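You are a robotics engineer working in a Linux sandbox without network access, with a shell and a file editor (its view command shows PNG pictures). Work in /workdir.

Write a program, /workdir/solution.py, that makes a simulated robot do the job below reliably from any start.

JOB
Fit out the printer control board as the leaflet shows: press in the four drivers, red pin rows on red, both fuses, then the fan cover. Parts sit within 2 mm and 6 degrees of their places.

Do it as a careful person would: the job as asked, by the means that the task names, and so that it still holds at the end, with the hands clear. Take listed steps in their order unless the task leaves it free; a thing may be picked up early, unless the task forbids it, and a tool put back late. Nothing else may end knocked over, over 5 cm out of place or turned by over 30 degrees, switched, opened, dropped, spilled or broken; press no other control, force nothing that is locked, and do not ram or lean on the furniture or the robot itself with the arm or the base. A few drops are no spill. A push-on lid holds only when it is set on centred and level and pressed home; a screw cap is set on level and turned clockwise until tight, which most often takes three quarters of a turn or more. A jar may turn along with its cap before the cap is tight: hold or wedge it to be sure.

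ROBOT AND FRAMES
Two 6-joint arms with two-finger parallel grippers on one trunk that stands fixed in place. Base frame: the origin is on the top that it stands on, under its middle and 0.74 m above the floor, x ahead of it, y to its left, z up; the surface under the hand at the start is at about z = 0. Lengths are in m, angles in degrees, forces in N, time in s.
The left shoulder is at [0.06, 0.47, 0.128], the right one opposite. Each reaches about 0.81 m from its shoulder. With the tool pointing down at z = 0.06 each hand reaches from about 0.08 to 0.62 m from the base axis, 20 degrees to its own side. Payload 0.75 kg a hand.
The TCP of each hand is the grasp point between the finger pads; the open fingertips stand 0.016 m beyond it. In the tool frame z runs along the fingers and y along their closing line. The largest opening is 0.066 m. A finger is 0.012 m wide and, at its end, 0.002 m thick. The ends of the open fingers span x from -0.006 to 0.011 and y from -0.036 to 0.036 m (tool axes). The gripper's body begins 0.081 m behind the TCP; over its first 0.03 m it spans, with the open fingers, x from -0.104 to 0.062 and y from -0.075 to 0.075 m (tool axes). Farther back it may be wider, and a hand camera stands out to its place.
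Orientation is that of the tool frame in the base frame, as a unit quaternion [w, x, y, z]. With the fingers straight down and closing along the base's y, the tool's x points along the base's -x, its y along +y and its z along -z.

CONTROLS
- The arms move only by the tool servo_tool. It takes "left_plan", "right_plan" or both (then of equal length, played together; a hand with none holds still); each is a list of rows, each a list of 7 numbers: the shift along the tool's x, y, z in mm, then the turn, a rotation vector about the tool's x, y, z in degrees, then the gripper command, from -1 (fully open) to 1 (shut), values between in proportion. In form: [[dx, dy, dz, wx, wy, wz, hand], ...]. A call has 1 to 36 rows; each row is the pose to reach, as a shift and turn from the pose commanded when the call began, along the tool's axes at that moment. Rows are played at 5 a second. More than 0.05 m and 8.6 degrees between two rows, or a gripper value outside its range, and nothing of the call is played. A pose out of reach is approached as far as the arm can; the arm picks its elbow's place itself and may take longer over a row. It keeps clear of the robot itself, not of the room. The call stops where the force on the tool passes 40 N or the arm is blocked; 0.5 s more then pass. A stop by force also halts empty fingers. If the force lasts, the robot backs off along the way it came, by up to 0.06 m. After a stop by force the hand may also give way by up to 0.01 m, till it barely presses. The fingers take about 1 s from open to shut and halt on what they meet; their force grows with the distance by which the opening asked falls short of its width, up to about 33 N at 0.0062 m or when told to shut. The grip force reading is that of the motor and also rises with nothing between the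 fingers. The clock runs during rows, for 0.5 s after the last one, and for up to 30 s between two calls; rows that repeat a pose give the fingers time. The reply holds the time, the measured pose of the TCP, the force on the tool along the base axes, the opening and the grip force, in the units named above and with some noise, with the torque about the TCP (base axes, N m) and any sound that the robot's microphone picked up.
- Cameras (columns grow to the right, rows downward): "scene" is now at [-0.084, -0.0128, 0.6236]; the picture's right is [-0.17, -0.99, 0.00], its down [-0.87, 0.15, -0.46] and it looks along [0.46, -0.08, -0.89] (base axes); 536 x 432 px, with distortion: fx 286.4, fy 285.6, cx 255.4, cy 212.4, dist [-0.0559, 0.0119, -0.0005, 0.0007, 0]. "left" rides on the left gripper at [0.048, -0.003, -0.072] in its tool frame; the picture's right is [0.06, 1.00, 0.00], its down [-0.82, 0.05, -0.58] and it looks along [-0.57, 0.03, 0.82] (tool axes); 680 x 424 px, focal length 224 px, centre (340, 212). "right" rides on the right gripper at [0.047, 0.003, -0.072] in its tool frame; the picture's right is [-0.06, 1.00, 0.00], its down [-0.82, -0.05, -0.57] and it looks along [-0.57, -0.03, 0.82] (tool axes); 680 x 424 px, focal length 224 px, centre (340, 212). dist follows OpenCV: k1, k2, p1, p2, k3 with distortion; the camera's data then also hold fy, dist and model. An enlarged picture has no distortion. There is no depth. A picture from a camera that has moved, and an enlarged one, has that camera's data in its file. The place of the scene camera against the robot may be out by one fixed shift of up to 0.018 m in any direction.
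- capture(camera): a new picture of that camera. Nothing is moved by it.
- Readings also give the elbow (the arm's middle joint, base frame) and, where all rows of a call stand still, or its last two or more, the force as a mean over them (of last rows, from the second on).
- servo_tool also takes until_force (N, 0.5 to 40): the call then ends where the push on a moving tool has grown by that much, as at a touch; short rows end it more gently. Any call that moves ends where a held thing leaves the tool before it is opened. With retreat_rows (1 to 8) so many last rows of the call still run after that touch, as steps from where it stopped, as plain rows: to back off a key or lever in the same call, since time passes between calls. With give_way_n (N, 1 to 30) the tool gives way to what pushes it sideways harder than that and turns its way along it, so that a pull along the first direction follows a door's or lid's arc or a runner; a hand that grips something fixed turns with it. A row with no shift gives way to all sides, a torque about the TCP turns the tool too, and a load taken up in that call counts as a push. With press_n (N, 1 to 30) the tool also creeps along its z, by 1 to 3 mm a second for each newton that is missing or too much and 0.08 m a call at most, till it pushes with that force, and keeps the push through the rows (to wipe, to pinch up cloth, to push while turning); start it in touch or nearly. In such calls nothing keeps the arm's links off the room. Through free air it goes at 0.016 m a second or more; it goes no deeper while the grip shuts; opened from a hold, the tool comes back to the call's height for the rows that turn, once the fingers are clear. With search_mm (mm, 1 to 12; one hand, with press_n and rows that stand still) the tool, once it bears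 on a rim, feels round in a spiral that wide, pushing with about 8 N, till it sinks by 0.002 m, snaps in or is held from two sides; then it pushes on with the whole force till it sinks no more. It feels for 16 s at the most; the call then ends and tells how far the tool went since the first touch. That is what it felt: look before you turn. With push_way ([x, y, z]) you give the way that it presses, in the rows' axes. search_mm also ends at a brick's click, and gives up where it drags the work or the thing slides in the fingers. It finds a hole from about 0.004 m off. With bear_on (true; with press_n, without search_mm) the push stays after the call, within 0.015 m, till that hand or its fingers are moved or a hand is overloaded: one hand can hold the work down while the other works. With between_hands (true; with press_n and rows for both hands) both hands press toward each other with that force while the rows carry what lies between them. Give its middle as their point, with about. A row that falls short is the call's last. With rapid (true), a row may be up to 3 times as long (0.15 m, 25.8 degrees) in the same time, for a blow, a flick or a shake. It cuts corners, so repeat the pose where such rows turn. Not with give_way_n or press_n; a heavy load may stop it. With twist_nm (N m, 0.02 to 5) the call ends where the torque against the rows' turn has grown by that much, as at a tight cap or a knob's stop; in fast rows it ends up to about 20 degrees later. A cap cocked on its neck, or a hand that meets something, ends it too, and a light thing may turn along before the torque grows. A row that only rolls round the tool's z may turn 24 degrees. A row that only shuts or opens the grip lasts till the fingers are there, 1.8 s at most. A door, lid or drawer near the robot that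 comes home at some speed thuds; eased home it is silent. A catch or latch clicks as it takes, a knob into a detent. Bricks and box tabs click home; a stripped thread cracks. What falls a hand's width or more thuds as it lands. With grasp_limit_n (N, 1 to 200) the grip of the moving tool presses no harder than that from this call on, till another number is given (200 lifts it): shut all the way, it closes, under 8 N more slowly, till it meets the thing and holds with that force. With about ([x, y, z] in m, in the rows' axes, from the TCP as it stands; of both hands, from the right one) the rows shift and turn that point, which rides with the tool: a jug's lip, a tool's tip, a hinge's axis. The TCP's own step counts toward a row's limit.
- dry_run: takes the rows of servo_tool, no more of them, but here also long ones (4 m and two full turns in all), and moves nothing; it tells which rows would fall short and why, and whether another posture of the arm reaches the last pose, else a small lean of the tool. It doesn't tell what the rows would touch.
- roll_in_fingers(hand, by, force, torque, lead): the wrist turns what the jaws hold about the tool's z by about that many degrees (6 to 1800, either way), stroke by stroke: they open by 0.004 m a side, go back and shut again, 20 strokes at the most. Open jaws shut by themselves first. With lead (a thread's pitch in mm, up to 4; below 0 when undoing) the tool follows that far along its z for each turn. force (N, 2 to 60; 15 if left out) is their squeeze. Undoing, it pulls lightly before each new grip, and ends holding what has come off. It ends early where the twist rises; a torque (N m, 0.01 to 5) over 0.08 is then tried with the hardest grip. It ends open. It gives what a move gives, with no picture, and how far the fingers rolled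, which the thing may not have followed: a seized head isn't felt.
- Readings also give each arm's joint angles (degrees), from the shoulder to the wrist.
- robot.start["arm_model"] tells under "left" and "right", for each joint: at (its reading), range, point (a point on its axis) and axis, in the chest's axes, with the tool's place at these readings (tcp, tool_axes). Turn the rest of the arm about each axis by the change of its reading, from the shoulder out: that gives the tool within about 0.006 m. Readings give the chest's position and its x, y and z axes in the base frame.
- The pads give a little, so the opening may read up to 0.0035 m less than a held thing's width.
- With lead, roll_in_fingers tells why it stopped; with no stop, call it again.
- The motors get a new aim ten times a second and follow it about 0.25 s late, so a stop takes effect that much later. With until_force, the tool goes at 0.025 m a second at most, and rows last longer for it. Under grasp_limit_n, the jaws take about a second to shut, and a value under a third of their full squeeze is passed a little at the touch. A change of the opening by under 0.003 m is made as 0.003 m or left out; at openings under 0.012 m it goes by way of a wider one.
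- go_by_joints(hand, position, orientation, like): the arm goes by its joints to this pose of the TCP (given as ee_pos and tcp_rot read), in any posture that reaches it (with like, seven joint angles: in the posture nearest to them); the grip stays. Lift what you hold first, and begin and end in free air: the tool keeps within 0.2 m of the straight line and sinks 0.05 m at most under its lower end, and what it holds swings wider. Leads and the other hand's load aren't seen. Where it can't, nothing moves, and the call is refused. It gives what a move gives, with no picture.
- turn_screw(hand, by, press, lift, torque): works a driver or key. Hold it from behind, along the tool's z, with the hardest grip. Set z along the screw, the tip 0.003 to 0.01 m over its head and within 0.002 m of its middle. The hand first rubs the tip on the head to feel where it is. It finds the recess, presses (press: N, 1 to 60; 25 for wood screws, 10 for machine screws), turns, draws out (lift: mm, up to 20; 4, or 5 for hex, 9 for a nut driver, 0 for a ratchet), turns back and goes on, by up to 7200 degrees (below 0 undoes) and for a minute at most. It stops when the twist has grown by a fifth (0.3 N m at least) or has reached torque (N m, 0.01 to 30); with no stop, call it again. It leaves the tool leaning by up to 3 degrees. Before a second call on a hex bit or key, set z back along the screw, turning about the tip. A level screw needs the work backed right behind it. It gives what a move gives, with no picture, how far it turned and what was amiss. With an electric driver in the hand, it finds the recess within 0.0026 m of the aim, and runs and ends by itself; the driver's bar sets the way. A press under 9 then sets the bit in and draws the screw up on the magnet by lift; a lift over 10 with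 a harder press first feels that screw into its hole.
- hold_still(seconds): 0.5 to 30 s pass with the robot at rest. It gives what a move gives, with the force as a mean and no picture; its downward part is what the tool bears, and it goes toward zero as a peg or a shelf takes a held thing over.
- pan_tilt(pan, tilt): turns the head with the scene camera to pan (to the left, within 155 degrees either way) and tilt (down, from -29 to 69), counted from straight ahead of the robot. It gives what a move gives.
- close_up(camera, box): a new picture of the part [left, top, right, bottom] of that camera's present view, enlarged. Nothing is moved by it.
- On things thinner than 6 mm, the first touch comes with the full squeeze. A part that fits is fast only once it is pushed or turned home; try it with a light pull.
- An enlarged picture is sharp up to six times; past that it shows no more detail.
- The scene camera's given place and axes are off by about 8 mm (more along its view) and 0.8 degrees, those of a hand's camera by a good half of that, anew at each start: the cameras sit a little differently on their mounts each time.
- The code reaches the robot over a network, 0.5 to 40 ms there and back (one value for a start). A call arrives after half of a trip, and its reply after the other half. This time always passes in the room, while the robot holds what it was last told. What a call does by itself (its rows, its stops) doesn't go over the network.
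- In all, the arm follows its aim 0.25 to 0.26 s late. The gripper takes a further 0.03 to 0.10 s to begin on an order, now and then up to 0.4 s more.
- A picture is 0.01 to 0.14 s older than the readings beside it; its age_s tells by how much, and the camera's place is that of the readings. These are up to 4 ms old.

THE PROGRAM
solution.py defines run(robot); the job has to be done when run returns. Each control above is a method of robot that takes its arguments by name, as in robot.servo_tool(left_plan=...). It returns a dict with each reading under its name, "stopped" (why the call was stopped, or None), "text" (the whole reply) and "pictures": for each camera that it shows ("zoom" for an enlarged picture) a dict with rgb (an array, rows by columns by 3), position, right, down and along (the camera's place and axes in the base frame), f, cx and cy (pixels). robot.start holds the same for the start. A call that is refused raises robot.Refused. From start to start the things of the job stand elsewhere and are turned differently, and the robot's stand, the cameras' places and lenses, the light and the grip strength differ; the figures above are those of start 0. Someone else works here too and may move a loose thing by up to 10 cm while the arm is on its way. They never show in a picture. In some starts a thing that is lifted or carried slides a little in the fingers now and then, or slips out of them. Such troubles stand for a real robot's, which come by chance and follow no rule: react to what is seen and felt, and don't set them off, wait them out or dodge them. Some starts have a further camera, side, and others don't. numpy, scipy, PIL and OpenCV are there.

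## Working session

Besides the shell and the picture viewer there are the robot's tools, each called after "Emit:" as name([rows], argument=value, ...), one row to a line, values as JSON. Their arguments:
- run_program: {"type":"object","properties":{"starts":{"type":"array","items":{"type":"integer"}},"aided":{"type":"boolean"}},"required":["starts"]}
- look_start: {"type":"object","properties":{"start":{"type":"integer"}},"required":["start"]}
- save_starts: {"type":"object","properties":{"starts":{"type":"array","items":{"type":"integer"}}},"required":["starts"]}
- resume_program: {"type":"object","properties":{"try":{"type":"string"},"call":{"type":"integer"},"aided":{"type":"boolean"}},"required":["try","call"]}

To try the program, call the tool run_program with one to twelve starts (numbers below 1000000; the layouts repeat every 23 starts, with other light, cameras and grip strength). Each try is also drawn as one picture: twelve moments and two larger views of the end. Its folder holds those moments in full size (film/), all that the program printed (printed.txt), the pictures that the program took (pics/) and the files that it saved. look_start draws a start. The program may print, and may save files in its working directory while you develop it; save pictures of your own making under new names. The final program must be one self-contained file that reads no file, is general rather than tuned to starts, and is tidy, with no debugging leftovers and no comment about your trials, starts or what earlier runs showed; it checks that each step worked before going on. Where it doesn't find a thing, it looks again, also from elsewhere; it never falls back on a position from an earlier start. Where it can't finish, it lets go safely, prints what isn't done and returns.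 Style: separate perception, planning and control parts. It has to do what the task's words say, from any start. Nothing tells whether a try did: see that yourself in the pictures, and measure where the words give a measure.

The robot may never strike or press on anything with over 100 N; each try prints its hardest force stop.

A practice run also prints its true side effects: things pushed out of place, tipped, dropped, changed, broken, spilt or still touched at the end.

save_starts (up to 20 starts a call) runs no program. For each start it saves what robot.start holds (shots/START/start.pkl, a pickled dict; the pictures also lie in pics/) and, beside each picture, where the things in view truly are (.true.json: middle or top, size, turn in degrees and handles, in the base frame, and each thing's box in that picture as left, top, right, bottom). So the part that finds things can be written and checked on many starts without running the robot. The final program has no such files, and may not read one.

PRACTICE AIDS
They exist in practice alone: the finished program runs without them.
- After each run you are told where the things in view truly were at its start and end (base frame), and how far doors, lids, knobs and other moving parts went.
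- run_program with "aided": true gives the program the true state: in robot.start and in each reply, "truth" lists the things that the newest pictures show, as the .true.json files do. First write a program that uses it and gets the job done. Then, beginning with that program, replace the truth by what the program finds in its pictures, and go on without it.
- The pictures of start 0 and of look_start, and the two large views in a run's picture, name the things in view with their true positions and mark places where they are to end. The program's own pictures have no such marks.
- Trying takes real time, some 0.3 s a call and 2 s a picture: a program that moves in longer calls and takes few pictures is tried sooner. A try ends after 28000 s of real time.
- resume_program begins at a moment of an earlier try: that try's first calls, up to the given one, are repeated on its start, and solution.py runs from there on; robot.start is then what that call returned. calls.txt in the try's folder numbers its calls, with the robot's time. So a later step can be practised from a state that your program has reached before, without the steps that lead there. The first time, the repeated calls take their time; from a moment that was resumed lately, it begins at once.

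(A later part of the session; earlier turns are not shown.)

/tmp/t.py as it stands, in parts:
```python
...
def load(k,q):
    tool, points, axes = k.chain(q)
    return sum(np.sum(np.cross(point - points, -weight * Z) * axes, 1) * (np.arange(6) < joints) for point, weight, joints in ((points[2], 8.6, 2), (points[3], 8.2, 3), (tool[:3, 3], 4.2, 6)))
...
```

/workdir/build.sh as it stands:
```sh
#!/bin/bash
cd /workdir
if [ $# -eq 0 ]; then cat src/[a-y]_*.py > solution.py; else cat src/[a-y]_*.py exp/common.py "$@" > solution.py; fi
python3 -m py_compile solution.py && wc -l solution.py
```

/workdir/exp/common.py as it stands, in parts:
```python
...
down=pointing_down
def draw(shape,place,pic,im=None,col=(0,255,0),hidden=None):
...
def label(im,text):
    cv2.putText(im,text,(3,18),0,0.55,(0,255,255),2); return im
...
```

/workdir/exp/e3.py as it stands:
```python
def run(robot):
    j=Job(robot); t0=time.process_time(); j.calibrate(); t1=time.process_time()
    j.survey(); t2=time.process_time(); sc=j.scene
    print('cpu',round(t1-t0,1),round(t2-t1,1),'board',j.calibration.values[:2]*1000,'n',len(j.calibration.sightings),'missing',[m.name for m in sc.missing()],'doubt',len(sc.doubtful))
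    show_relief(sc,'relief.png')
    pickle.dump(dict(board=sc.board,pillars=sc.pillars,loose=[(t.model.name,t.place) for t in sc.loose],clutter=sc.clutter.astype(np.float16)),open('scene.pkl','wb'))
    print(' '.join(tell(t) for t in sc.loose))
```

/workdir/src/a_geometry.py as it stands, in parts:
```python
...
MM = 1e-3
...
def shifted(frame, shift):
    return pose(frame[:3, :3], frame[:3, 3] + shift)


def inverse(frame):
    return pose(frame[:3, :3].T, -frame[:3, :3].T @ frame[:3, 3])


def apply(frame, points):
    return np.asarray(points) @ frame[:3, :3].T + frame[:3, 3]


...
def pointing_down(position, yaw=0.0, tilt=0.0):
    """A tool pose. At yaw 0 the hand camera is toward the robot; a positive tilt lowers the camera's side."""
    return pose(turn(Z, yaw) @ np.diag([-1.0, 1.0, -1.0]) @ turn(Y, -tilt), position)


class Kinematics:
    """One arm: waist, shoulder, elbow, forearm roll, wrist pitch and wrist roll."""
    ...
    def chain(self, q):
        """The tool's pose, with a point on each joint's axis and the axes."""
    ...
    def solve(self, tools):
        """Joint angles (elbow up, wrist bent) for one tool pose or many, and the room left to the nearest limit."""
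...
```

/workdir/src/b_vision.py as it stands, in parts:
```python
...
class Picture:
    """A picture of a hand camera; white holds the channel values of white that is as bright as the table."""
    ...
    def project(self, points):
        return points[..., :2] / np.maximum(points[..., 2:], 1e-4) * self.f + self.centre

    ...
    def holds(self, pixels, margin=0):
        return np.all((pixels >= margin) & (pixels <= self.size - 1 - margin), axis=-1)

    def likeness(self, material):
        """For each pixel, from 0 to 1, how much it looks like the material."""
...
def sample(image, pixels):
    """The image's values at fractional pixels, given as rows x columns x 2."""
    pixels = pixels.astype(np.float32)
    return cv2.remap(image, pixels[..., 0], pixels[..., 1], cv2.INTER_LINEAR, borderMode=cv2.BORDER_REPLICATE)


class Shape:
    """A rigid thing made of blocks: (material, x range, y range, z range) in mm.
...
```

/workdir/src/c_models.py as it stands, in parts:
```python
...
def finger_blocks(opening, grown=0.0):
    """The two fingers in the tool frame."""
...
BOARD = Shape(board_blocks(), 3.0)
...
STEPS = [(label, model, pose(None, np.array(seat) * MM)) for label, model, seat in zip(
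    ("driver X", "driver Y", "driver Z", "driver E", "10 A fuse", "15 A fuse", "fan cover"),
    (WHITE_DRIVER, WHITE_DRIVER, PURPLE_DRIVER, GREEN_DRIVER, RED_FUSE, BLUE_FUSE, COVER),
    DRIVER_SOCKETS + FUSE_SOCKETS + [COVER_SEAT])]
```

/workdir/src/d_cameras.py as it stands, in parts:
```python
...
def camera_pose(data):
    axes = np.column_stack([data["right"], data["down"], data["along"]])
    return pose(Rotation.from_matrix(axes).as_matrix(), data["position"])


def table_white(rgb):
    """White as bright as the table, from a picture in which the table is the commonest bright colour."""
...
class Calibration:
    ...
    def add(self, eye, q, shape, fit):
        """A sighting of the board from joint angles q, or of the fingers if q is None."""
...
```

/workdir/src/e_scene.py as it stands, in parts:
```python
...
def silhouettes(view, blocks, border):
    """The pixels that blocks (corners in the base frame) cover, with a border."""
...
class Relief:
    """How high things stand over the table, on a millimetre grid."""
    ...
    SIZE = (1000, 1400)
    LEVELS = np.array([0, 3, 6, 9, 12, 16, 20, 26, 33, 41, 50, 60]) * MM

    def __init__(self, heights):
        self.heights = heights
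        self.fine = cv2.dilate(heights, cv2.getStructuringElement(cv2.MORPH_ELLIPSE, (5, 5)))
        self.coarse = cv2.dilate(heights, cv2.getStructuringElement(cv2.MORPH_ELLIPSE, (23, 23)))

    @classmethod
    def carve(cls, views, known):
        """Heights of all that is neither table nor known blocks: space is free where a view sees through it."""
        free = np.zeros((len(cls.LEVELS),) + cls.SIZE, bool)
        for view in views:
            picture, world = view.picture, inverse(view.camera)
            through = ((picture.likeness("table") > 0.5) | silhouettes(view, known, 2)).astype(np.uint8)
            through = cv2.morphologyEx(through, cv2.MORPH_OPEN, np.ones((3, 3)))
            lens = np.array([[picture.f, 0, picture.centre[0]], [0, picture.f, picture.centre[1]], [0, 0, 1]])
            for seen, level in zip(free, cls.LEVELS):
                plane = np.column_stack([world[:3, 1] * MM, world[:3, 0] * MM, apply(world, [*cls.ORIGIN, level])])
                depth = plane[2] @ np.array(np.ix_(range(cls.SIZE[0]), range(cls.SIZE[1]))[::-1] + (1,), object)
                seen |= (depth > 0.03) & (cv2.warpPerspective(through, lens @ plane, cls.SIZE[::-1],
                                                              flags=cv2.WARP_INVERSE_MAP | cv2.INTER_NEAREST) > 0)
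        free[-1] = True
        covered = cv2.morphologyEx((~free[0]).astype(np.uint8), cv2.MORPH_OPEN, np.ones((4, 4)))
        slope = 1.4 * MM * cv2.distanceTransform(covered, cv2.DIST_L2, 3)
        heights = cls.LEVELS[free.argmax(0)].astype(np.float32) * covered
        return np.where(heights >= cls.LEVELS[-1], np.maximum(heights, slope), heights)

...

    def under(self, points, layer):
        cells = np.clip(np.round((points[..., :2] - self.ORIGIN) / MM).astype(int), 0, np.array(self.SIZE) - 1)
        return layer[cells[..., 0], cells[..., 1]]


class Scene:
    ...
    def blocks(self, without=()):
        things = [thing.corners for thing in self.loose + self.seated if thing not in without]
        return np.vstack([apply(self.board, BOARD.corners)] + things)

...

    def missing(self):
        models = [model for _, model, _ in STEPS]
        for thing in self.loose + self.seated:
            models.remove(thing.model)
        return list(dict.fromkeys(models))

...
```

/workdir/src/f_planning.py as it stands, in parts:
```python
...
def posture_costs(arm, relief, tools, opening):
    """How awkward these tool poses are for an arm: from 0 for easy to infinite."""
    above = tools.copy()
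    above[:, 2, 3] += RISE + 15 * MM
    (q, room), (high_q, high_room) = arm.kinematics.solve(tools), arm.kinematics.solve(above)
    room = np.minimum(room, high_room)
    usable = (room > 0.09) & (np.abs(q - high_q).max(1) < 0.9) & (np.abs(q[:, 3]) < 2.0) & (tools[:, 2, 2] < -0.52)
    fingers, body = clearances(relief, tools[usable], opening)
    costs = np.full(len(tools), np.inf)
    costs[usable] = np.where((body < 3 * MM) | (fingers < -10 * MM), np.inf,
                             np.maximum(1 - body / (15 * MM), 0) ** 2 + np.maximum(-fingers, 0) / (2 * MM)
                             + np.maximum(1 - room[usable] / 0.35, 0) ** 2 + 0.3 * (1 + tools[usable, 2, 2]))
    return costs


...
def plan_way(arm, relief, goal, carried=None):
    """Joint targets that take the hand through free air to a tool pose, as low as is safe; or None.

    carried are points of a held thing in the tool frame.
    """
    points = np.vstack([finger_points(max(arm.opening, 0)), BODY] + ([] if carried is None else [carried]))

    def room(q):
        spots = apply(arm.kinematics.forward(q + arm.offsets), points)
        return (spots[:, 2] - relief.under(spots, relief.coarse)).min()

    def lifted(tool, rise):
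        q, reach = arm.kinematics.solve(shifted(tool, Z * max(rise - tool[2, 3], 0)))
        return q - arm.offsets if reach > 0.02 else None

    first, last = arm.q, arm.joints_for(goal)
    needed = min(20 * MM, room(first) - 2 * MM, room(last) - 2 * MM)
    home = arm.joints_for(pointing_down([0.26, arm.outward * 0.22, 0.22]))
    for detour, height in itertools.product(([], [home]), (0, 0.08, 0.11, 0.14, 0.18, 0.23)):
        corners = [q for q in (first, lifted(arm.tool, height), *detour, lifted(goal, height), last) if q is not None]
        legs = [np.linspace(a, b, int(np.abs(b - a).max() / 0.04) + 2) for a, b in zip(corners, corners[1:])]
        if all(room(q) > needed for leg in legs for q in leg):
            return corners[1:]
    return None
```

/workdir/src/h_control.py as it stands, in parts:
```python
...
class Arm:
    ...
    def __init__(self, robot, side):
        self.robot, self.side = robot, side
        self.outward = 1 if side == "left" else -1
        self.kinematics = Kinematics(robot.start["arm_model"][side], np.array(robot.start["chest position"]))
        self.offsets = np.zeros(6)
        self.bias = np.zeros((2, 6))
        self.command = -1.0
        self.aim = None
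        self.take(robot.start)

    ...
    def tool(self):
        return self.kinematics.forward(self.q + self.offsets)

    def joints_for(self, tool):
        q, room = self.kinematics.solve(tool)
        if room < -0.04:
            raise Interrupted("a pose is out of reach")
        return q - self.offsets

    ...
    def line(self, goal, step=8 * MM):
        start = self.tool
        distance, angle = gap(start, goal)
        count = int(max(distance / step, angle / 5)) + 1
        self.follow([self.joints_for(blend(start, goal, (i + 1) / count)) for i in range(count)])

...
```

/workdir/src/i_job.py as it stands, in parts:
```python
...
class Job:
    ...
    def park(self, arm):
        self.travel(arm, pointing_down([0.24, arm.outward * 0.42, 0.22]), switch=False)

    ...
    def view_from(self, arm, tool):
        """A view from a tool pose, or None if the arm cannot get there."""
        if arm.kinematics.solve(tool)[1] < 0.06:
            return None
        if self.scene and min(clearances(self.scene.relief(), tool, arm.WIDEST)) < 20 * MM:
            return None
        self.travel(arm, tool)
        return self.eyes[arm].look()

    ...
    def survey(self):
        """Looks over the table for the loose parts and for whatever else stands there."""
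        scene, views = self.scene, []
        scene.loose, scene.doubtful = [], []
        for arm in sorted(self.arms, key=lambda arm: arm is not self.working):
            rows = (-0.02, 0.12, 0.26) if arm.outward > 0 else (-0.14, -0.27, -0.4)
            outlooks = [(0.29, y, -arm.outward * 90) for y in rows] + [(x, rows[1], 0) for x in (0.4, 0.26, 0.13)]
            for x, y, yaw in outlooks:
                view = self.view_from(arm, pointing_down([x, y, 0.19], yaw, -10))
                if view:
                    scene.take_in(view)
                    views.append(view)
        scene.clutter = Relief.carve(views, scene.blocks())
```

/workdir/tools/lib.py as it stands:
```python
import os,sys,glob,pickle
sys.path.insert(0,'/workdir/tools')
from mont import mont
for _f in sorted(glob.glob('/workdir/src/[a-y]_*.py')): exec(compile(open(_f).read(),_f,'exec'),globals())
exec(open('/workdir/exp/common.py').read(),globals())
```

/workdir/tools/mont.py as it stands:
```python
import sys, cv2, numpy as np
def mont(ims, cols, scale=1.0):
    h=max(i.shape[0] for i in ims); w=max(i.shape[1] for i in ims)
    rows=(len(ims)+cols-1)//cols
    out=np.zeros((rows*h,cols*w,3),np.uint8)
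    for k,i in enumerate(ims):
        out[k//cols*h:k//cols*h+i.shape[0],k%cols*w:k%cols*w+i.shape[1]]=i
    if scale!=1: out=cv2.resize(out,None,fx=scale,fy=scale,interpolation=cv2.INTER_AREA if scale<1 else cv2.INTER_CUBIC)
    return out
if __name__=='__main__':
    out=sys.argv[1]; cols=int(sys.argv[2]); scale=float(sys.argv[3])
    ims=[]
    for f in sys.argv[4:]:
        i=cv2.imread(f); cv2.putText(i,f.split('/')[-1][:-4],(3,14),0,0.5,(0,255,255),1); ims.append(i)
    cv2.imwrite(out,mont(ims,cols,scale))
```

View /workdir/runs/023_start7/film.png

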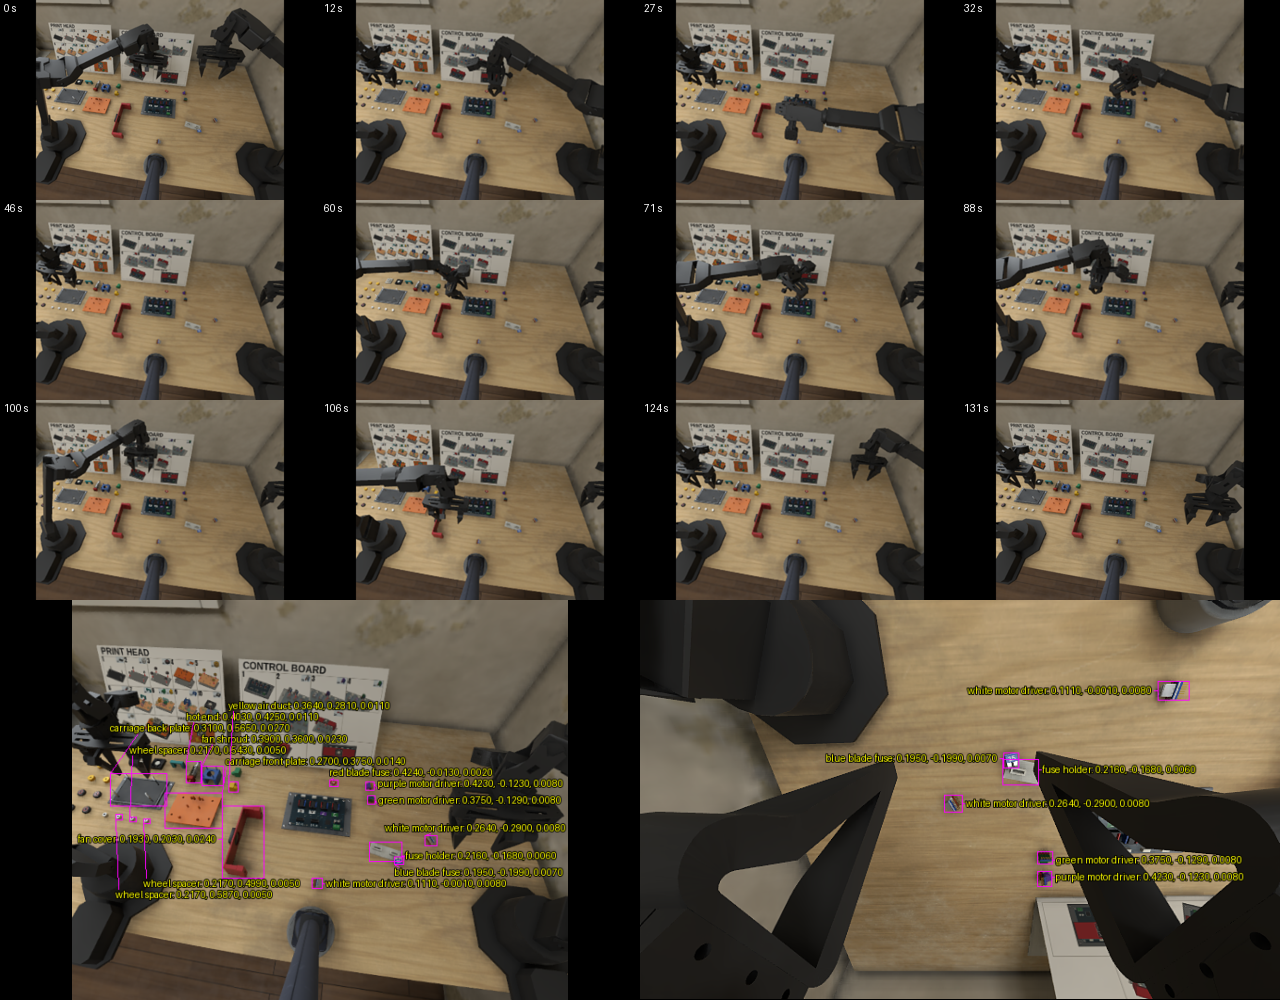

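```bash
cd /workdir && cat > /tmp/m.py <<'E'
exec(open('/workdir/tools/lib.py').read())
st=pickle.load(open('shots/7/start.pkl','rb')); k=Kinematics(st['arm_model']['right'],np.array(st['chest position']))
print(k.upper,k.fore,k.tool,np.degrees(k.crank),np.degrees(k.limits).T)
for p,yaw,t in (([.13,-.27,.19],0,-10),([.16,-.27,.19],0,-10),([.26,-.27,.19],0,-10),([.24,-.42,.22],0,0),([.16,-.2,.12],60,-20),([.29,-.4,.19],90,-10),([.136,-.319,.0],90,0),([.136,-.319,.06],90,0),([.17,-.349,.06],90,0),([.136,-.319,.06],-120,40),([.2,-.25,.06],60,40),([.2,-.25,.06],60,55),([.2,-.2,.06],60,55),([.25,-.15,.06],60,55)):
    q,r=k.solve(down(p,yaw,t)); print(p,yaw,t,np.degrees(q).round(),round(r,2),k.chain(q)[1][2])
for s in range(23):
    st=pickle.load(open(f'shots/{s}/start.pkl','rb')); print(s,st['right_elbow'][1],end='; ')
E
python3 /tmp/m.py; python3 tools/mont.py v/a.png 4 0.7 shots/{15,16,17,21,0,3,7,9}/pics/000_scene.png; ls shots/*/pics/*side.png | wc -l
```

```text
0.30587902837559816 0.3000663426644181 0.199710265134269 11.2154121323541 [[-175. -104.    2. -175. -105. -175.]
 [ 175.   70.  178.  175.  126.  175.]]
[0.13, -0.27, 0.19] 0 -10 [ 62. -25. 122.   9.  87.  62.] 0.68 [ 0.03 -0.53  0.43]
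[0.16, -0.27, 0.19] 0 -10 [ 56. -22. 120.   8.  88.  55.] 0.67 [ 0.03 -0.52  0.43]
[0.26, -0.27, 0.19] 0 -10 [ 40.  -9. 108.   6.  89.  40.] 0.65 [ 0.07 -0.46  0.43]
[0.24, -0.42, 0.22] 0 0 [ 16. -33. 122.   0.  91.  16.] 0.6 [-0.05 -0.5   0.41]
[0.16, -0.2, 0.12] 60 -20 [ 68.   4. 109.   3.  87.   7.] 0.68 [ 0.09 -0.4   0.42]
[0.29, -0.4, 0.19] 90 -10 [ 24. -20. 118.  -9.  86. -65.] 0.7 [ 0.02 -0.49  0.43]
[0.136, -0.319, 0.0] 90 0 [ 63. -15. 156.   0.  39. -27.] 0.38 [ 0.05 -0.49  0.43]
[0.136, -0.319, 0.06] 90 0 [ 63. -27. 150.   0.  57. -27.] 0.49 [ 0.02 -0.54  0.42]
[0.17, -0.349, 0.06] 90 0 [ 48. -28. 151.   0.  58. -42.] 0.48 [-0.   -0.54  0.42]
[0.136, -0.319, 0.06] -120 40 [  62.    4.  130.    1.   86. -179.] -0.06 [ 0.1  -0.4   0.42]
[0.2, -0.25, 0.06] 60 40 [ 55. -27. 161.  28.   7. -32.] -0.04 [ 0.01 -0.54  0.42]
[0.2, -0.25, 0.06] 60 55 [  53.  -23.  171.  166.   23. -171.] 0.07 [ 0.02 -0.52  0.43]
[0.2, -0.2, 0.06] 60 55 [  66.  -13.  163. -169.   25.  173.] 0.03 [ 0.06 -0.48  0.43]
[0.25, -0.15, 0.06] 60 55 [  59.   -2.  150.  178.   23. -178.] -0.06 [ 0.09 -0.43  0.43]
0 -0.4361; 1 -0.463; 2 -0.4309; 3 -0.377; 4 -0.3812; 5 -0.4161; 6 -0.4511; 7 -0.389; 8 -0.471; 9 -0.473; 10 -0.393; 11 -0.4111; 12 -0.4209; 13 -0.408; 14 -0.364; 15 -0.3701; 16 -0.306; 17 -0.3499; 18 -0.4441; 19 -0.4072; 20 -0.4791; 21 -0.4489; 22 -0.4669; 3
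```

View /workdir/v/a.png

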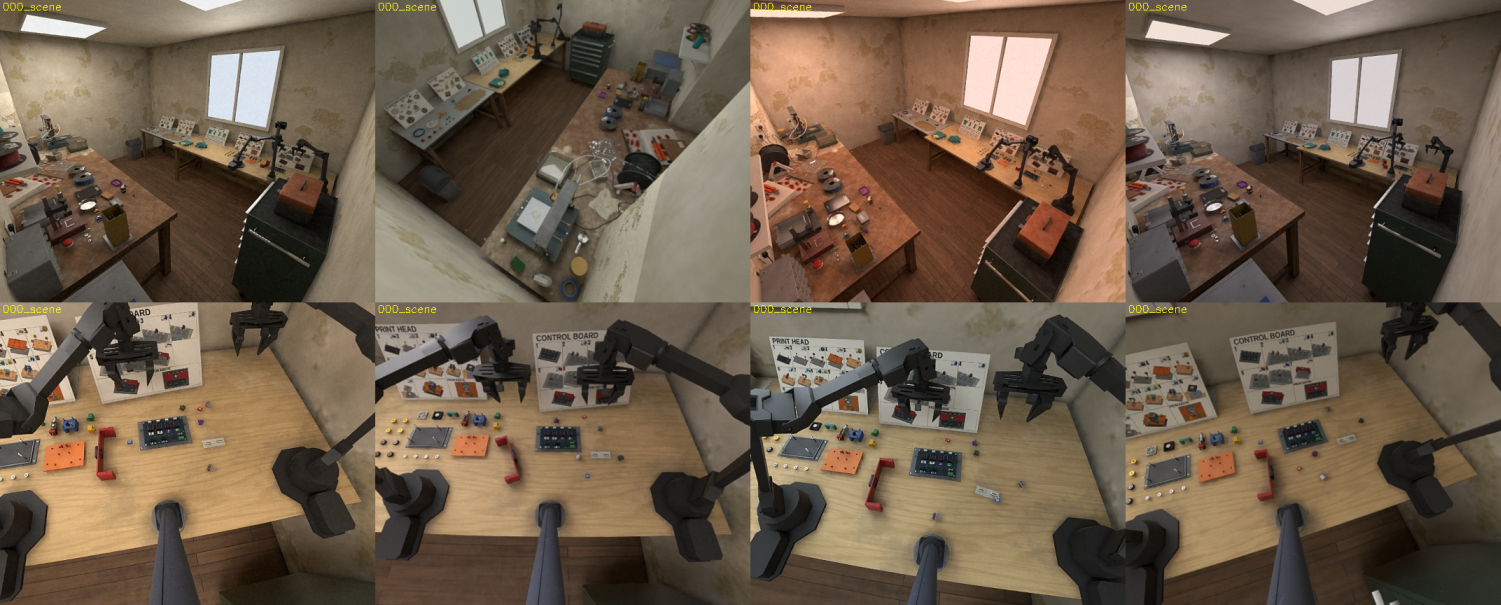

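```bash
cd /workdir && cat >> tools/lib.py <<'E'
import json
def load(path):
    d=json.load(open(path[:-4]+'.json')); d['rgb']=cv2.imread(path)[:,:,::-1]; return d
E
cat > /tmp/m.py <<'E'
exec(open('/workdir/tools/lib.py').read())
fs=sorted(glob.glob('runs/023_start7/pics/*right.png'))
W=table_white(load(fs[1])['rgb']); ims=[]
xs,ys=np.arange(0.7,-0.1,-0.002),np.arange(-0.3,-0.8,-0.002)
G=np.stack(np.meshgrid(xs,ys,[0.],indexing='ij'),-1)[:,:,0]
for f in fs[-4:-1]:
    d=load(f); p=Picture(d,W); px=p.project(apply(inverse(camera_pose(d)),G))
    im=np.clip(sample(p.rgb,px)[:,:,::-1]*170,0,255).astype(np.uint8)*p.holds(px)[...,None]
    im=np.ascontiguousarray(im.astype(np.uint8))
    for y in (0.5,0.55,0.6,0.65): cv2.line(im,(int((y-0.3)/0.002),0),(int((y-0.3)/0.002),20),(0,255,0))
    ims+=[im,np.repeat((sample(p.likeness('table'),px)*255*p.holds(px)).astype(np.uint8)[...,None],3,2)]
cv2.imwrite('v/a.png',mont(ims,6,1))
E
python3 /tmp/m.py
```

```text
(no output)
```

View /workdir/v/a.png

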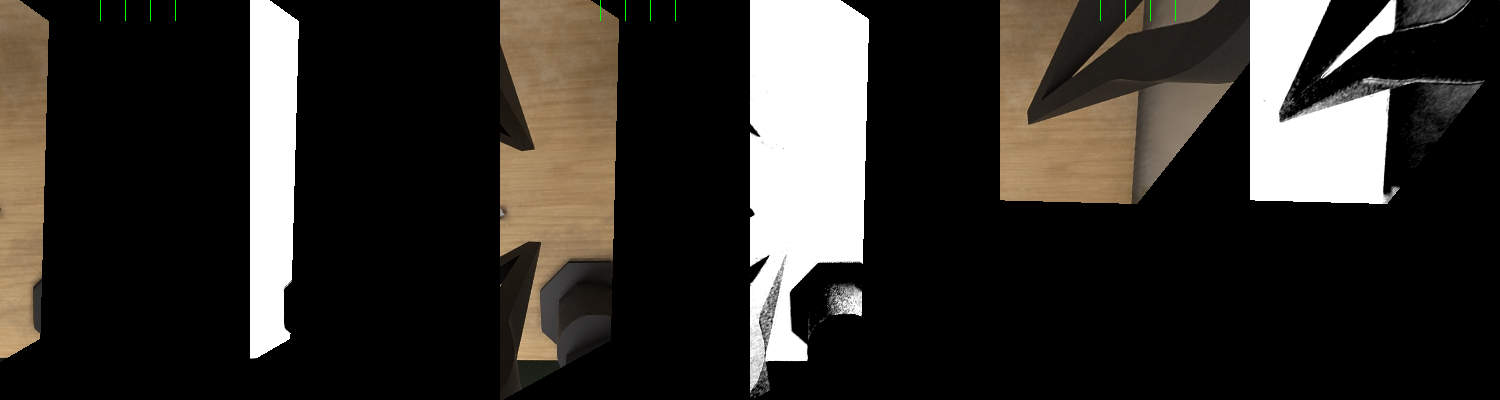

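```bash
cd /workdir && python3 - <<'E'
def sub(f,a,b,n=1):
    s=open(f).read(); assert a in s,(f,a); open(f,'w').write(s.replace(a,b))
sub('src/h_control.py','''        self.command = -1.0
''','''        self.elbow_room = 0.075       # how far outward of the shoulder the upper arm may lean
        self.command = -1.0
''')
sub('src/h_control.py','''    def joints_for(self, tool):
''','''    def overhang(self, q):
        """How much farther outward than is safe the top of the upper arm leans."""
        return self.outward * self.kinematics.upper * np.sin(q[..., 1]) * np.sin(q[..., 0]) - self.elbow_room

    def reach(self, tools):
        """Joint angles for tool poses and the room (radians) left to the joints' limits and to the wall."""
        q, room = self.kinematics.solve(tools)
        return q - self.offsets, np.minimum(room, 0.1 - 6 * self.overhang(q))

    def joints_for(self, tool):
''')
sub('src/f_planning.py','arm.kinematics.solve(tools), arm.kinematics.solve(above)','arm.reach(tools), arm.reach(above)')
sub('src/f_planning.py','''        q, reach = arm.kinematics.solve(shifted(tool, Z * max(rise - tool[2, 3], 0)))
        return q - arm.offsets if reach > 0.02 else None
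''','''        q, reach = arm.reach(shifted(tool, Z * max(rise - tool[2, 3], 0)))
        return q if reach > 0.02 else None
''')
sub('src/f_planning.py','''        if all(room(q) > needed for leg in legs for q in leg):''','''        if all(room(q) > needed and arm.overhang(q) < allowed for leg in legs for q in leg):''')
sub('src/f_planning.py','''    home = arm''','''    allowed = max(arm.overhang(first), arm.overhang(last), 0) + 8 * MM
    home = arm''')
sub('src/i_job.py','if arm.kinematics.solve(tool)[1] < 0.06:','if arm.reach(tool)[1] < 0.07:')
sub('src/i_job.py','[0.24, arm.outward * 0.42, 0.22]','[0.27, arm.outward * 0.42, 0.2]')
sub('src/i_job.py','''outlooks = [(0.29, y, -arm.outward * 90) for y in rows] + [(x, rows[1], 0) for x in (0.4, 0.26, 0.13)]
            for x, y, yaw in outlooks:
                view = self.view_from(arm, pointing_down([x, y, 0.19], yaw, -10))''','''outlooks = ([(0.29, y, -arm.outward * 90, -10) for y in rows]
                        + [(0.4, rows[1], 0, -10), (0.3, rows[1], 0, -25), (0.17, rows[0], 0, -25)])
            for x, y, yaw, tilt in outlooks:
                view = self.view_from(arm, pointing_down([x, y, 0.19], yaw, tilt))''')
sub('src/i_job.py','''        scene.clutter = Relief.carve(views, scene.blocks())
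''','''        scene.clutter = Relief.carve(views, scene.blocks())
        for arm in self.arms:
            arm.elbow_room = max(scene.bench_edge(arm.outward) - abs(arm.kinematics.shoulder[1]) - 0.025, 0.075)
''')
sub('src/e_scene.py','''through = ((picture.likeness("table") > 0.5) | silhouettes(view, known, 2)).astype(np.uint8)
            through = cv2.morphologyEx(through, cv2.MORPH_OPEN, np.ones((3, 3)))''','''through = (picture.likeness("table") > 0.5) & (picture.likeness("dark") < 0.9) | silhouettes(view, known, 2)
            through &= ~silhouettes(view, apply(view.tool, view.screens[0][0].corners), 2)
            through = cv2.morphologyEx(through.astype(np.uint8), cv2.MORPH_OPEN, np.ones((3, 3)))''')
sub('src/e_scene.py','''    def missing(self):''','''    def bench_edge(self, side):
        """How far to one side the bench was seen to reach; a wall may stand beyond."""
        spots = np.stack(np.meshgrid(np.arange(0.25, 0.45, 0.01), side * np.arange(0.45, 0.64, 0.005)), axis=-1)
        bare = (Relief.under(spots, self.clutter) == 0).mean(1) > 0.4
        return 0.45 + 0.005 * int(np.cumprod(bare).sum())

    def missing(self):''')
sub('src/e_scene.py','''    def under(self, points, layer):
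        cells = np.clip(np.round((points[..., :2] - self.ORIGIN) / MM).astype(int), 0, np.array(self.SIZE) - 1)''','''    @classmethod
    def under(cls, points, layer):
        cells = np.clip(np.round((points[..., :2] - cls.ORIGIN) / MM).astype(int), 0, np.array(cls.SIZE) - 1)''')
sub('src/e_scene.py','''depth = plane[2] @ np.array(np.ix_(range(cls.SIZE[0]), range(cls.SIZE[1]))[::-1] + (1,), object)''','''depth = np.add.outer(plane[2, 1] * np.arange(cls.SIZE[0]), plane[2, 0] * np.arange(cls.SIZE[1]) + plane[2, 2])''')
sub('exp/e3.py',"'doubt',len(sc.doubtful))","'doubt',len(sc.doubtful),'elbow',[a.elbow_room for a in j.arms])")
E
./build.sh exp/e3.py
```

```text
1470 solution.py
```

Emit:
run_program(starts=[7])

```text
start 7: the program ran to its end; ended at 132 s after 119 calls; force stops 0; side effects: none; picture: runs/024_start7/film.png
truly, at the start (base frame, m): white motor driver middle [0.264, -0.29, 0.008], turned -63.0 degrees; white motor driver middle [0.111, -0.001, 0.008], turned -93.0 degrees; purple motor driver middle [0.423, -0.123, 0.008], turned 101.0 degrees; green motor driver middle [0.375, -0.129, 0.008], turned -1.0 degrees; red blade fuse middle [0.424, -0.013, 0.002], turned 60.0 degrees; blue blade fuse middle [0.195, -0.199, 0.007], turned -82.0 degrees; fan cover middle [0.193, 0.203, 0.024], turned -180.0 degrees; control board leaflet middle [0.575, 0.08, 0.133], turned -90.0 degrees; yellow air duct middle [0.364, 0.281, 0.011], turned -90.0 degrees; fuse holder middle [0.216, -0.168, 0.006], turned -103.0 degrees; green air duct middle [0.42, 0.291, 0.011], turned -90.0 degrees; fan shroud middle [0.39, 0.36, 0.023], turned -90.0 degrees; carriage front plate middle [0.27, 0.375, 0.014], turned -90.0 degrees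; hot end middle [0.403, 0.425, 0.011], turned -90.0 degrees
truly, at the end (base frame, m): white motor driver middle [0.264, -0.29, 0.008], turned -63.0 degrees; white motor driver middle [0.111, -0.001, 0.008], turned -93.0 degrees; purple motor driver middle [0.423, -0.123, 0.008], turned 101.0 degrees; green motor driver middle [0.375, -0.129, 0.008], turned -1.0 degrees; red blade fuse middle [0.424, -0.013, 0.002], turned 60.0 degrees; blue blade fuse middle [0.195, -0.199, 0.007], turned -82.0 degrees; fan cover middle [0.193, 0.203, 0.024], turned -180.0 degrees; fuse holder middle [0.216, -0.168, 0.006], turned -103.0 degrees; carriage front plate middle [0.27, 0.375, 0.014], turned -90.0 degrees; wheel spacer middle [0.217, 0.499, 0.005], turned 90.0 degrees; fan shroud middle [0.39, 0.36, 0.023], turned -90.0 degrees; hot end middle [0.403, 0.425, 0.011], turned -90.0 degrees; wheel spacer middle [0.217, 0.543, 0.005], turned 90.0 degrees; carriage back plate middle [0.31, 0.565, 0.027], turned -90.0 degrees; hot end clamp middle [0.425, 0.49, 0.013], turned -90.0 degrees; yellow air duct middle [0.364, 0.281, 0.011], turned -90.0 degrees
cpu 9.1 12.5 board [309.27  18.89] n 20 missing ['white driver'] doubt 57 elbow [np.float64(0.0850000000000001), 0.075]
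grD(371,-130,7.5;-92,105) puD(420,-126,7.5;10,105) faC(193,204,21.2;-24,90) reF(427,-16,-2.0;144,86) blF(186,-194,-4.5;-20,108)
```

View /workdir/runs/024_start7/relief.png

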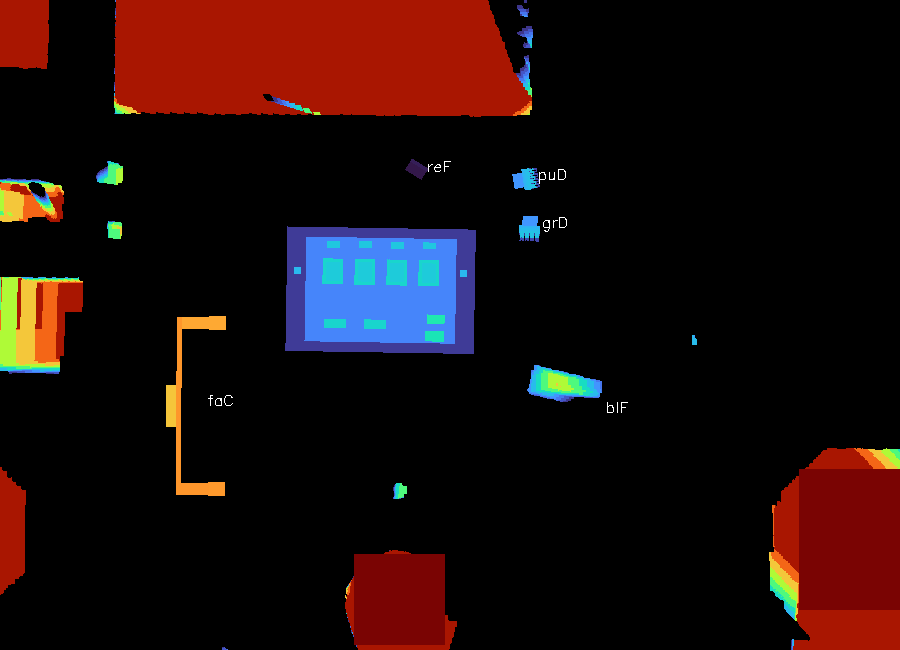

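```bash
cd /workdir && cat >> exp/common.py <<'E'
LOG=[]
def _hook(name):
    real=globals()[name]
    def wrapped(view,*a,**k):
        shots=[]; enl=view.enlarge
        def keep(*x): shots.append(enl(*x)); return shots[-1]
        view.enlarge=keep
        try: r=real(view,*a,**k)
        finally: del view.enlarge
        p=shots[0]; plain=lambda v: v.name if isinstance(v,Model) else [plain(x) for x in v] if isinstance(v,list) else v
        LOG.append(dict(name=name,t=view.eye.arm.reply['t'],args=[plain(x) for x in a],kw=k,camera=view.camera,mount=view.eye.mount,opening=view.eye.arm.opening,white=view.eye.white,
            jpg=cv2.imencode('.png',np.round(p.rgb*view.eye.white).astype(np.uint8))[1],f=p.f,centre=p.centre,held=[(s.blocks.shape,T) for s,T in view.screens[1:]],
            result=(r.model.name,r.place) if isinstance(r,Thing) else (view.camera@r.place if isinstance(r,Fit) else r)))
        return r
    globals()[name]=wrapped
def hooks():
    for n in ('identify','track','sight_board'): _hook(n)
def dump(): pickle.dump(LOG,open('log.pkl','wb'))
E
cat >> tools/lib.py <<'E'
MODELS={m.name:m for _,m,_ in STEPS}
class FakeView(View):
    def __init__(s,e):
        s.e=e; s.picture=Picture(dict(rgb=cv2.imdecode(e['jpg'],1),f=e['f'],cx=e['centre'][0]+.5,cy=e['centre'][1]+.5),e['white'])
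        s.eye=type('E',(),dict(mount=e['mount'])); s.screens=[(Shape(finger_blocks(e['opening'],1.2),20),np.eye(4))]
        for shp,T in e['held']: s.screens.append(([m.shape for m in MODELS.values() if m.shape.blocks.shape==shp][0],T))
    camera=property(lambda s:s.e['camera']); tool=property(lambda s:s.e['camera']@inverse(s.e['mount']))
    def enlarge(s,*a): return s.picture
def redo(e):
    un=lambda v: MODELS[v] if isinstance(v,str) else [un(x) for x in v] if isinstance(v,list) else v
    v=FakeView(e); return v,globals()[e['name']](v,*[un(a) for a in e['args']],**e['kw'])
def logs(run): return pickle.load(open(glob.glob(f'/workdir/runs/{run}*/log.pkl')[0],'rb'))
def overlay(e,text=''):
    v=FakeView(e); r=e['result']; im=np.clip(v.picture.rgb[:,:,::-1]*170,0,255).astype(np.uint8).copy()
    if r is not None:
        sh,T=(MODELS[r[0]].shape,r[1]) if e['name']=='identify' else (BOARD,r) if e['name']=='sight_board' else (MODELS[e['args'][0]].shape,r)
        draw(sh,inverse(v.camera)@T,v.picture,im,hidden=v.hidden)
    return label(im,f"{text} {e['name'][:5]} t={e['t']:.0f}")
E
python3 - <<'E'
s=open('/workdir/exp/e3.py').read()
s=s.replace("    j=Job(robot);","    hooks(); j=Job(robot);")+"    dump()\n"
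open('/workdir/exp/e3.py','w').write(s)
E
./build.sh exp/e3.py
```

```text
1489 solution.py
```

Emit:
run_program(starts=[7,1,12])

```text
start 7: the program ran to its end; ended at 131 s after 117 calls; force stops 0; side effects: none; picture: runs/025_start7/film.png
truly, at the start (base frame, m): white motor driver middle [0.264, -0.29, 0.008], turned -63.0 degrees; white motor driver middle [0.111, -0.001, 0.008], turned -93.0 degrees; purple motor driver middle [0.423, -0.123, 0.008], turned 101.0 degrees; green motor driver middle [0.375, -0.129, 0.008], turned -1.0 degrees; red blade fuse middle [0.424, -0.013, 0.002], turned 60.0 degrees; blue blade fuse middle [0.195, -0.199, 0.007], turned -82.0 degrees; fan cover middle [0.193, 0.203, 0.024], turned -180.0 degrees; control board leaflet middle [0.575, 0.08, 0.133], turned -90.0 degrees; yellow air duct middle [0.364, 0.281, 0.011], turned -90.0 degrees; fuse holder middle [0.216, -0.168, 0.006], turned -103.0 degrees; green air duct middle [0.42, 0.291, 0.011], turned -90.0 degrees; fan shroud middle [0.39, 0.36, 0.023], turned -90.0 degrees; carriage front plate middle [0.27, 0.375, 0.014], turned -90.0 degrees; hot end middle [0.403, 0.425, 0.011], turned -90.0 degrees
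truly, at the end (base frame, m): white motor driver middle [0.264, -0.29, 0.008], turned -63.0 degrees; white motor driver middle [0.111, -0.001, 0.008], turned -93.0 degrees; purple motor driver middle [0.423, -0.123, 0.008], turned 101.0 degrees; green motor driver middle [0.375, -0.129, 0.008], turned -1.0 degrees; red blade fuse middle [0.424, -0.013, 0.002], turned 60.0 degrees; blue blade fuse middle [0.195, -0.199, 0.007], turned -82.0 degrees; fan cover middle [0.193, 0.203, 0.024], turned -180.0 degrees; fuse holder middle [0.216, -0.168, 0.006], turned -103.0 degrees; carriage front plate middle [0.27, 0.375, 0.014], turned -90.0 degrees; wheel spacer middle [0.217, 0.499, 0.005], turned 90.0 degrees; hot end middle [0.403, 0.425, 0.011], turned -90.0 degrees; fan shroud middle [0.39, 0.36, 0.023], turned -90.0 degrees; wheel spacer middle [0.217, 0.543, 0.005], turned 90.0 degrees; carriage back plate middle [0.31, 0.565, 0.027], turned -90.0 degrees; hot end clamp middle [0.425, 0.49, 0.013], turned -90.0 degrees; yellow air duct middle [0.364, 0.281, 0.011], turned -90.0 degrees
cpu 9.6 11.2 board [308.98  18.7 ] n 20 missing ['white driver'] doubt 57 elbow [np.float64(0.0850000000000001), 0.075]
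grD(372,-134,4.3;-92,106) puD(419,-126,7.5;10,105) faC(193,203,20.8;-22,90) reF(427,-16,-2.1;-34,86) blF(186,-195,-4.5;160,108)

start 1: the program ran to its end; ended at 125 s after 109 calls; force stops 0; side effects: none; picture: runs/025_start1/film.png
truly, at the start (base frame, m): white motor driver middle [0.17, -0.349, 0.008], turned -122.0 degrees; white motor driver middle [0.457, -0.218, 0.008], turned -30.0 degrees; purple motor driver middle [0.35, -0.257, 0.008], turned 174.0 degrees; green motor driver middle [0.461, -0.033, 0.008], turned -70.0 degrees; red blade fuse middle [0.334, -0.126, 0.007], turned -28.0 degrees; blue blade fuse middle [0.416, -0.034, 0.002], turned -81.0 degrees; fan cover middle [0.376, 0.127, 0.024], turned -9.0 degrees; fuse holder middle [0.235, -0.198, 0.006], turned -90.0 degrees; yellow air duct middle [0.364, 0.231, 0.011], turned -90.0 degrees; green air duct middle [0.42, 0.241, 0.011], turned -90.0 degrees; control board leaflet middle [0.61, -0.036, 0.133], turned -94.0 degrees; fan shroud middle [0.39, 0.31, 0.023], turned -90.0 degrees; carriage front plate middle [0.27, 0.325, 0.014], turned -90.0 degrees; hot end middle [0.403, 0.375, 0.011], turned -90.0 degrees
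truly, at the end (base frame, m): white motor driver middle [0.17, -0.349, 0.008], turned -122.0 degrees; white motor driver middle [0.457, -0.218, 0.008], turned -30.0 degrees; purple motor driver middle [0.35, -0.257, 0.008], turned 174.0 degrees; green motor driver middle [0.461, -0.033, 0.008], turned -70.0 degrees; red blade fuse middle [0.334, -0.126, 0.007], turned -28.0 degrees; blue blade fuse middle [0.416, -0.034, 0.002], turned -81.0 degrees; fan cover middle [0.376, 0.127, 0.024], turned -9.0 degrees; wheel spacer middle [0.217, 0.449, 0.005], turned 90.0 degrees; fuse holder middle [0.235, -0.198, 0.006], turned -90.0 degrees; carriage front plate middle [0.27, 0.325, 0.014], turned -90.0 degrees; wheel spacer middle [0.217, 0.493, 0.005], turned 90.0 degrees; carriage back plate middle [0.31, 0.515, 0.027], turned -90.0 degrees; hot end middle [0.403, 0.375, 0.011], turned -90.0 degrees; wheel spacer middle [0.217, 0.537, 0.005], turned 90.0 degrees; hot end clamp middle [0.425, 0.44, 0.013], turned -90.0 degrees; fan shroud middle [0.39, 0.31, 0.023], turned -90.0 degrees
cpu 7.5 12.3 board [306.58 -28.87] n 19 missing ['green driver'] doubt 49 elbow [np.float64(0.12980000000000005), 0.075]
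blF(415,-35,-1.0;-18,88) faC(373,129,24.0;101,90) whD(453,-218,7.5;-120,105) whD(168,-349,7.5;148,105) puD(347,-256,7.5;84,105) reF(333,-124,5.0;-155,79)

start 12: the program ran to its end; ended at 128 s after 117 calls; force stops 0; side effects: none; picture: runs/025_start12/film.png
truly, at the start (base frame, m): white motor driver middle [0.316, -0.26, 0.008], turned 131.0 degrees; white motor driver middle [0.138, -0.076, 0.008], turned 77.0 degrees; purple motor driver middle [0.458, -0.179, 0.008], turned -154.0 degrees; green motor driver middle [0.065, -0.12, 0.008], turned -178.0 degrees; red blade fuse middle [0.477, -0.111, 0.002], turned -79.0 degrees; blue blade fuse middle [0.181, -0.211, 0.002], turned -152.0 degrees; fan cover middle [0.271, 0.048, 0.029], turned 29.0 degrees; yellow air duct middle [0.364, 0.231, 0.011], turned -90.0 degrees; fuse holder middle [0.235, -0.198, 0.006], turned -90.0 degrees; green air duct middle [0.42, 0.241, 0.011], turned -90.0 degrees; control board leaflet middle [0.612, -0.084, 0.133], turned -90.0 degrees; fan shroud middle [0.39, 0.31, 0.023], turned -90.0 degrees; carriage front plate middle [0.27, 0.325, 0.014], turned -90.0 degrees; hot end middle [0.403, 0.375, 0.011], turned -90.0 degrees
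truly, at the end (base frame, m): white motor driver middle [0.316, -0.26, 0.008], turned 131.0 degrees; white motor driver middle [0.138, -0.076, 0.008], turned 77.0 degrees; purple motor driver middle [0.458, -0.179, 0.008], turned -154.0 degrees; green motor driver middle [0.065, -0.12, 0.008], turned -178.0 degrees; red blade fuse middle [0.477, -0.111, 0.002], turned -79.0 degrees; blue blade fuse middle [0.181, -0.211, 0.002], turned -152.0 degrees; fan cover middle [0.271, 0.048, 0.029], turned 29.0 degrees; wheel spacer middle [0.217, 0.449, 0.005], turned 90.0 degrees; fuse holder middle [0.235, -0.198, 0.006], turned -90.0 degrees; wheel spacer middle [0.217, 0.493, 0.005], turned 90.0 degrees; carriage back plate middle [0.31, 0.515, 0.027], turned -90.0 degrees; carriage front plate middle [0.27, 0.325, 0.014], turned -90.0 degrees; wheel spacer middle [0.217, 0.537, 0.005], turned 90.0 degrees; hot end middle [0.403, 0.375, 0.011], turned -90.0 degrees; hot end clamp middle [0.425, 0.44, 0.013], turned -90.0 degrees; fan shroud middle [0.39, 0.31, 0.023], turned -90.0 degrees
cpu 9.7 11.9 board [310.57 -33.43] n 20 missing ['white driver'] doubt 51 elbow [np.float64(0.13490000000000005), 0.075]
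faC(270,45,29.0;-61,0) grD(65,-124,7.5;92,105) blF(180,-214,2.2;-63,87) puD(458,-184,4.4;116,105) reF(478,-116,-2.4;9,85)
```

```bash
cd /workdir && cat > /tmp/m.py <<'E'
exec(open('/workdir/tools/lib.py').read())
ims=[]
for r in ('025_start7','025_start12'):
    for i,e in enumerate(logs(r)):
        if e['name']=='identify':
            ims.append(overlay(e,f"{i} {e['args'][0][:2].round(2)}")[:,120:560])
print(len(ims)); cv2.imwrite('v/a.png',mont(ims,9,0.42))
E
python3 /tmp/m.py
```

```text
38
```

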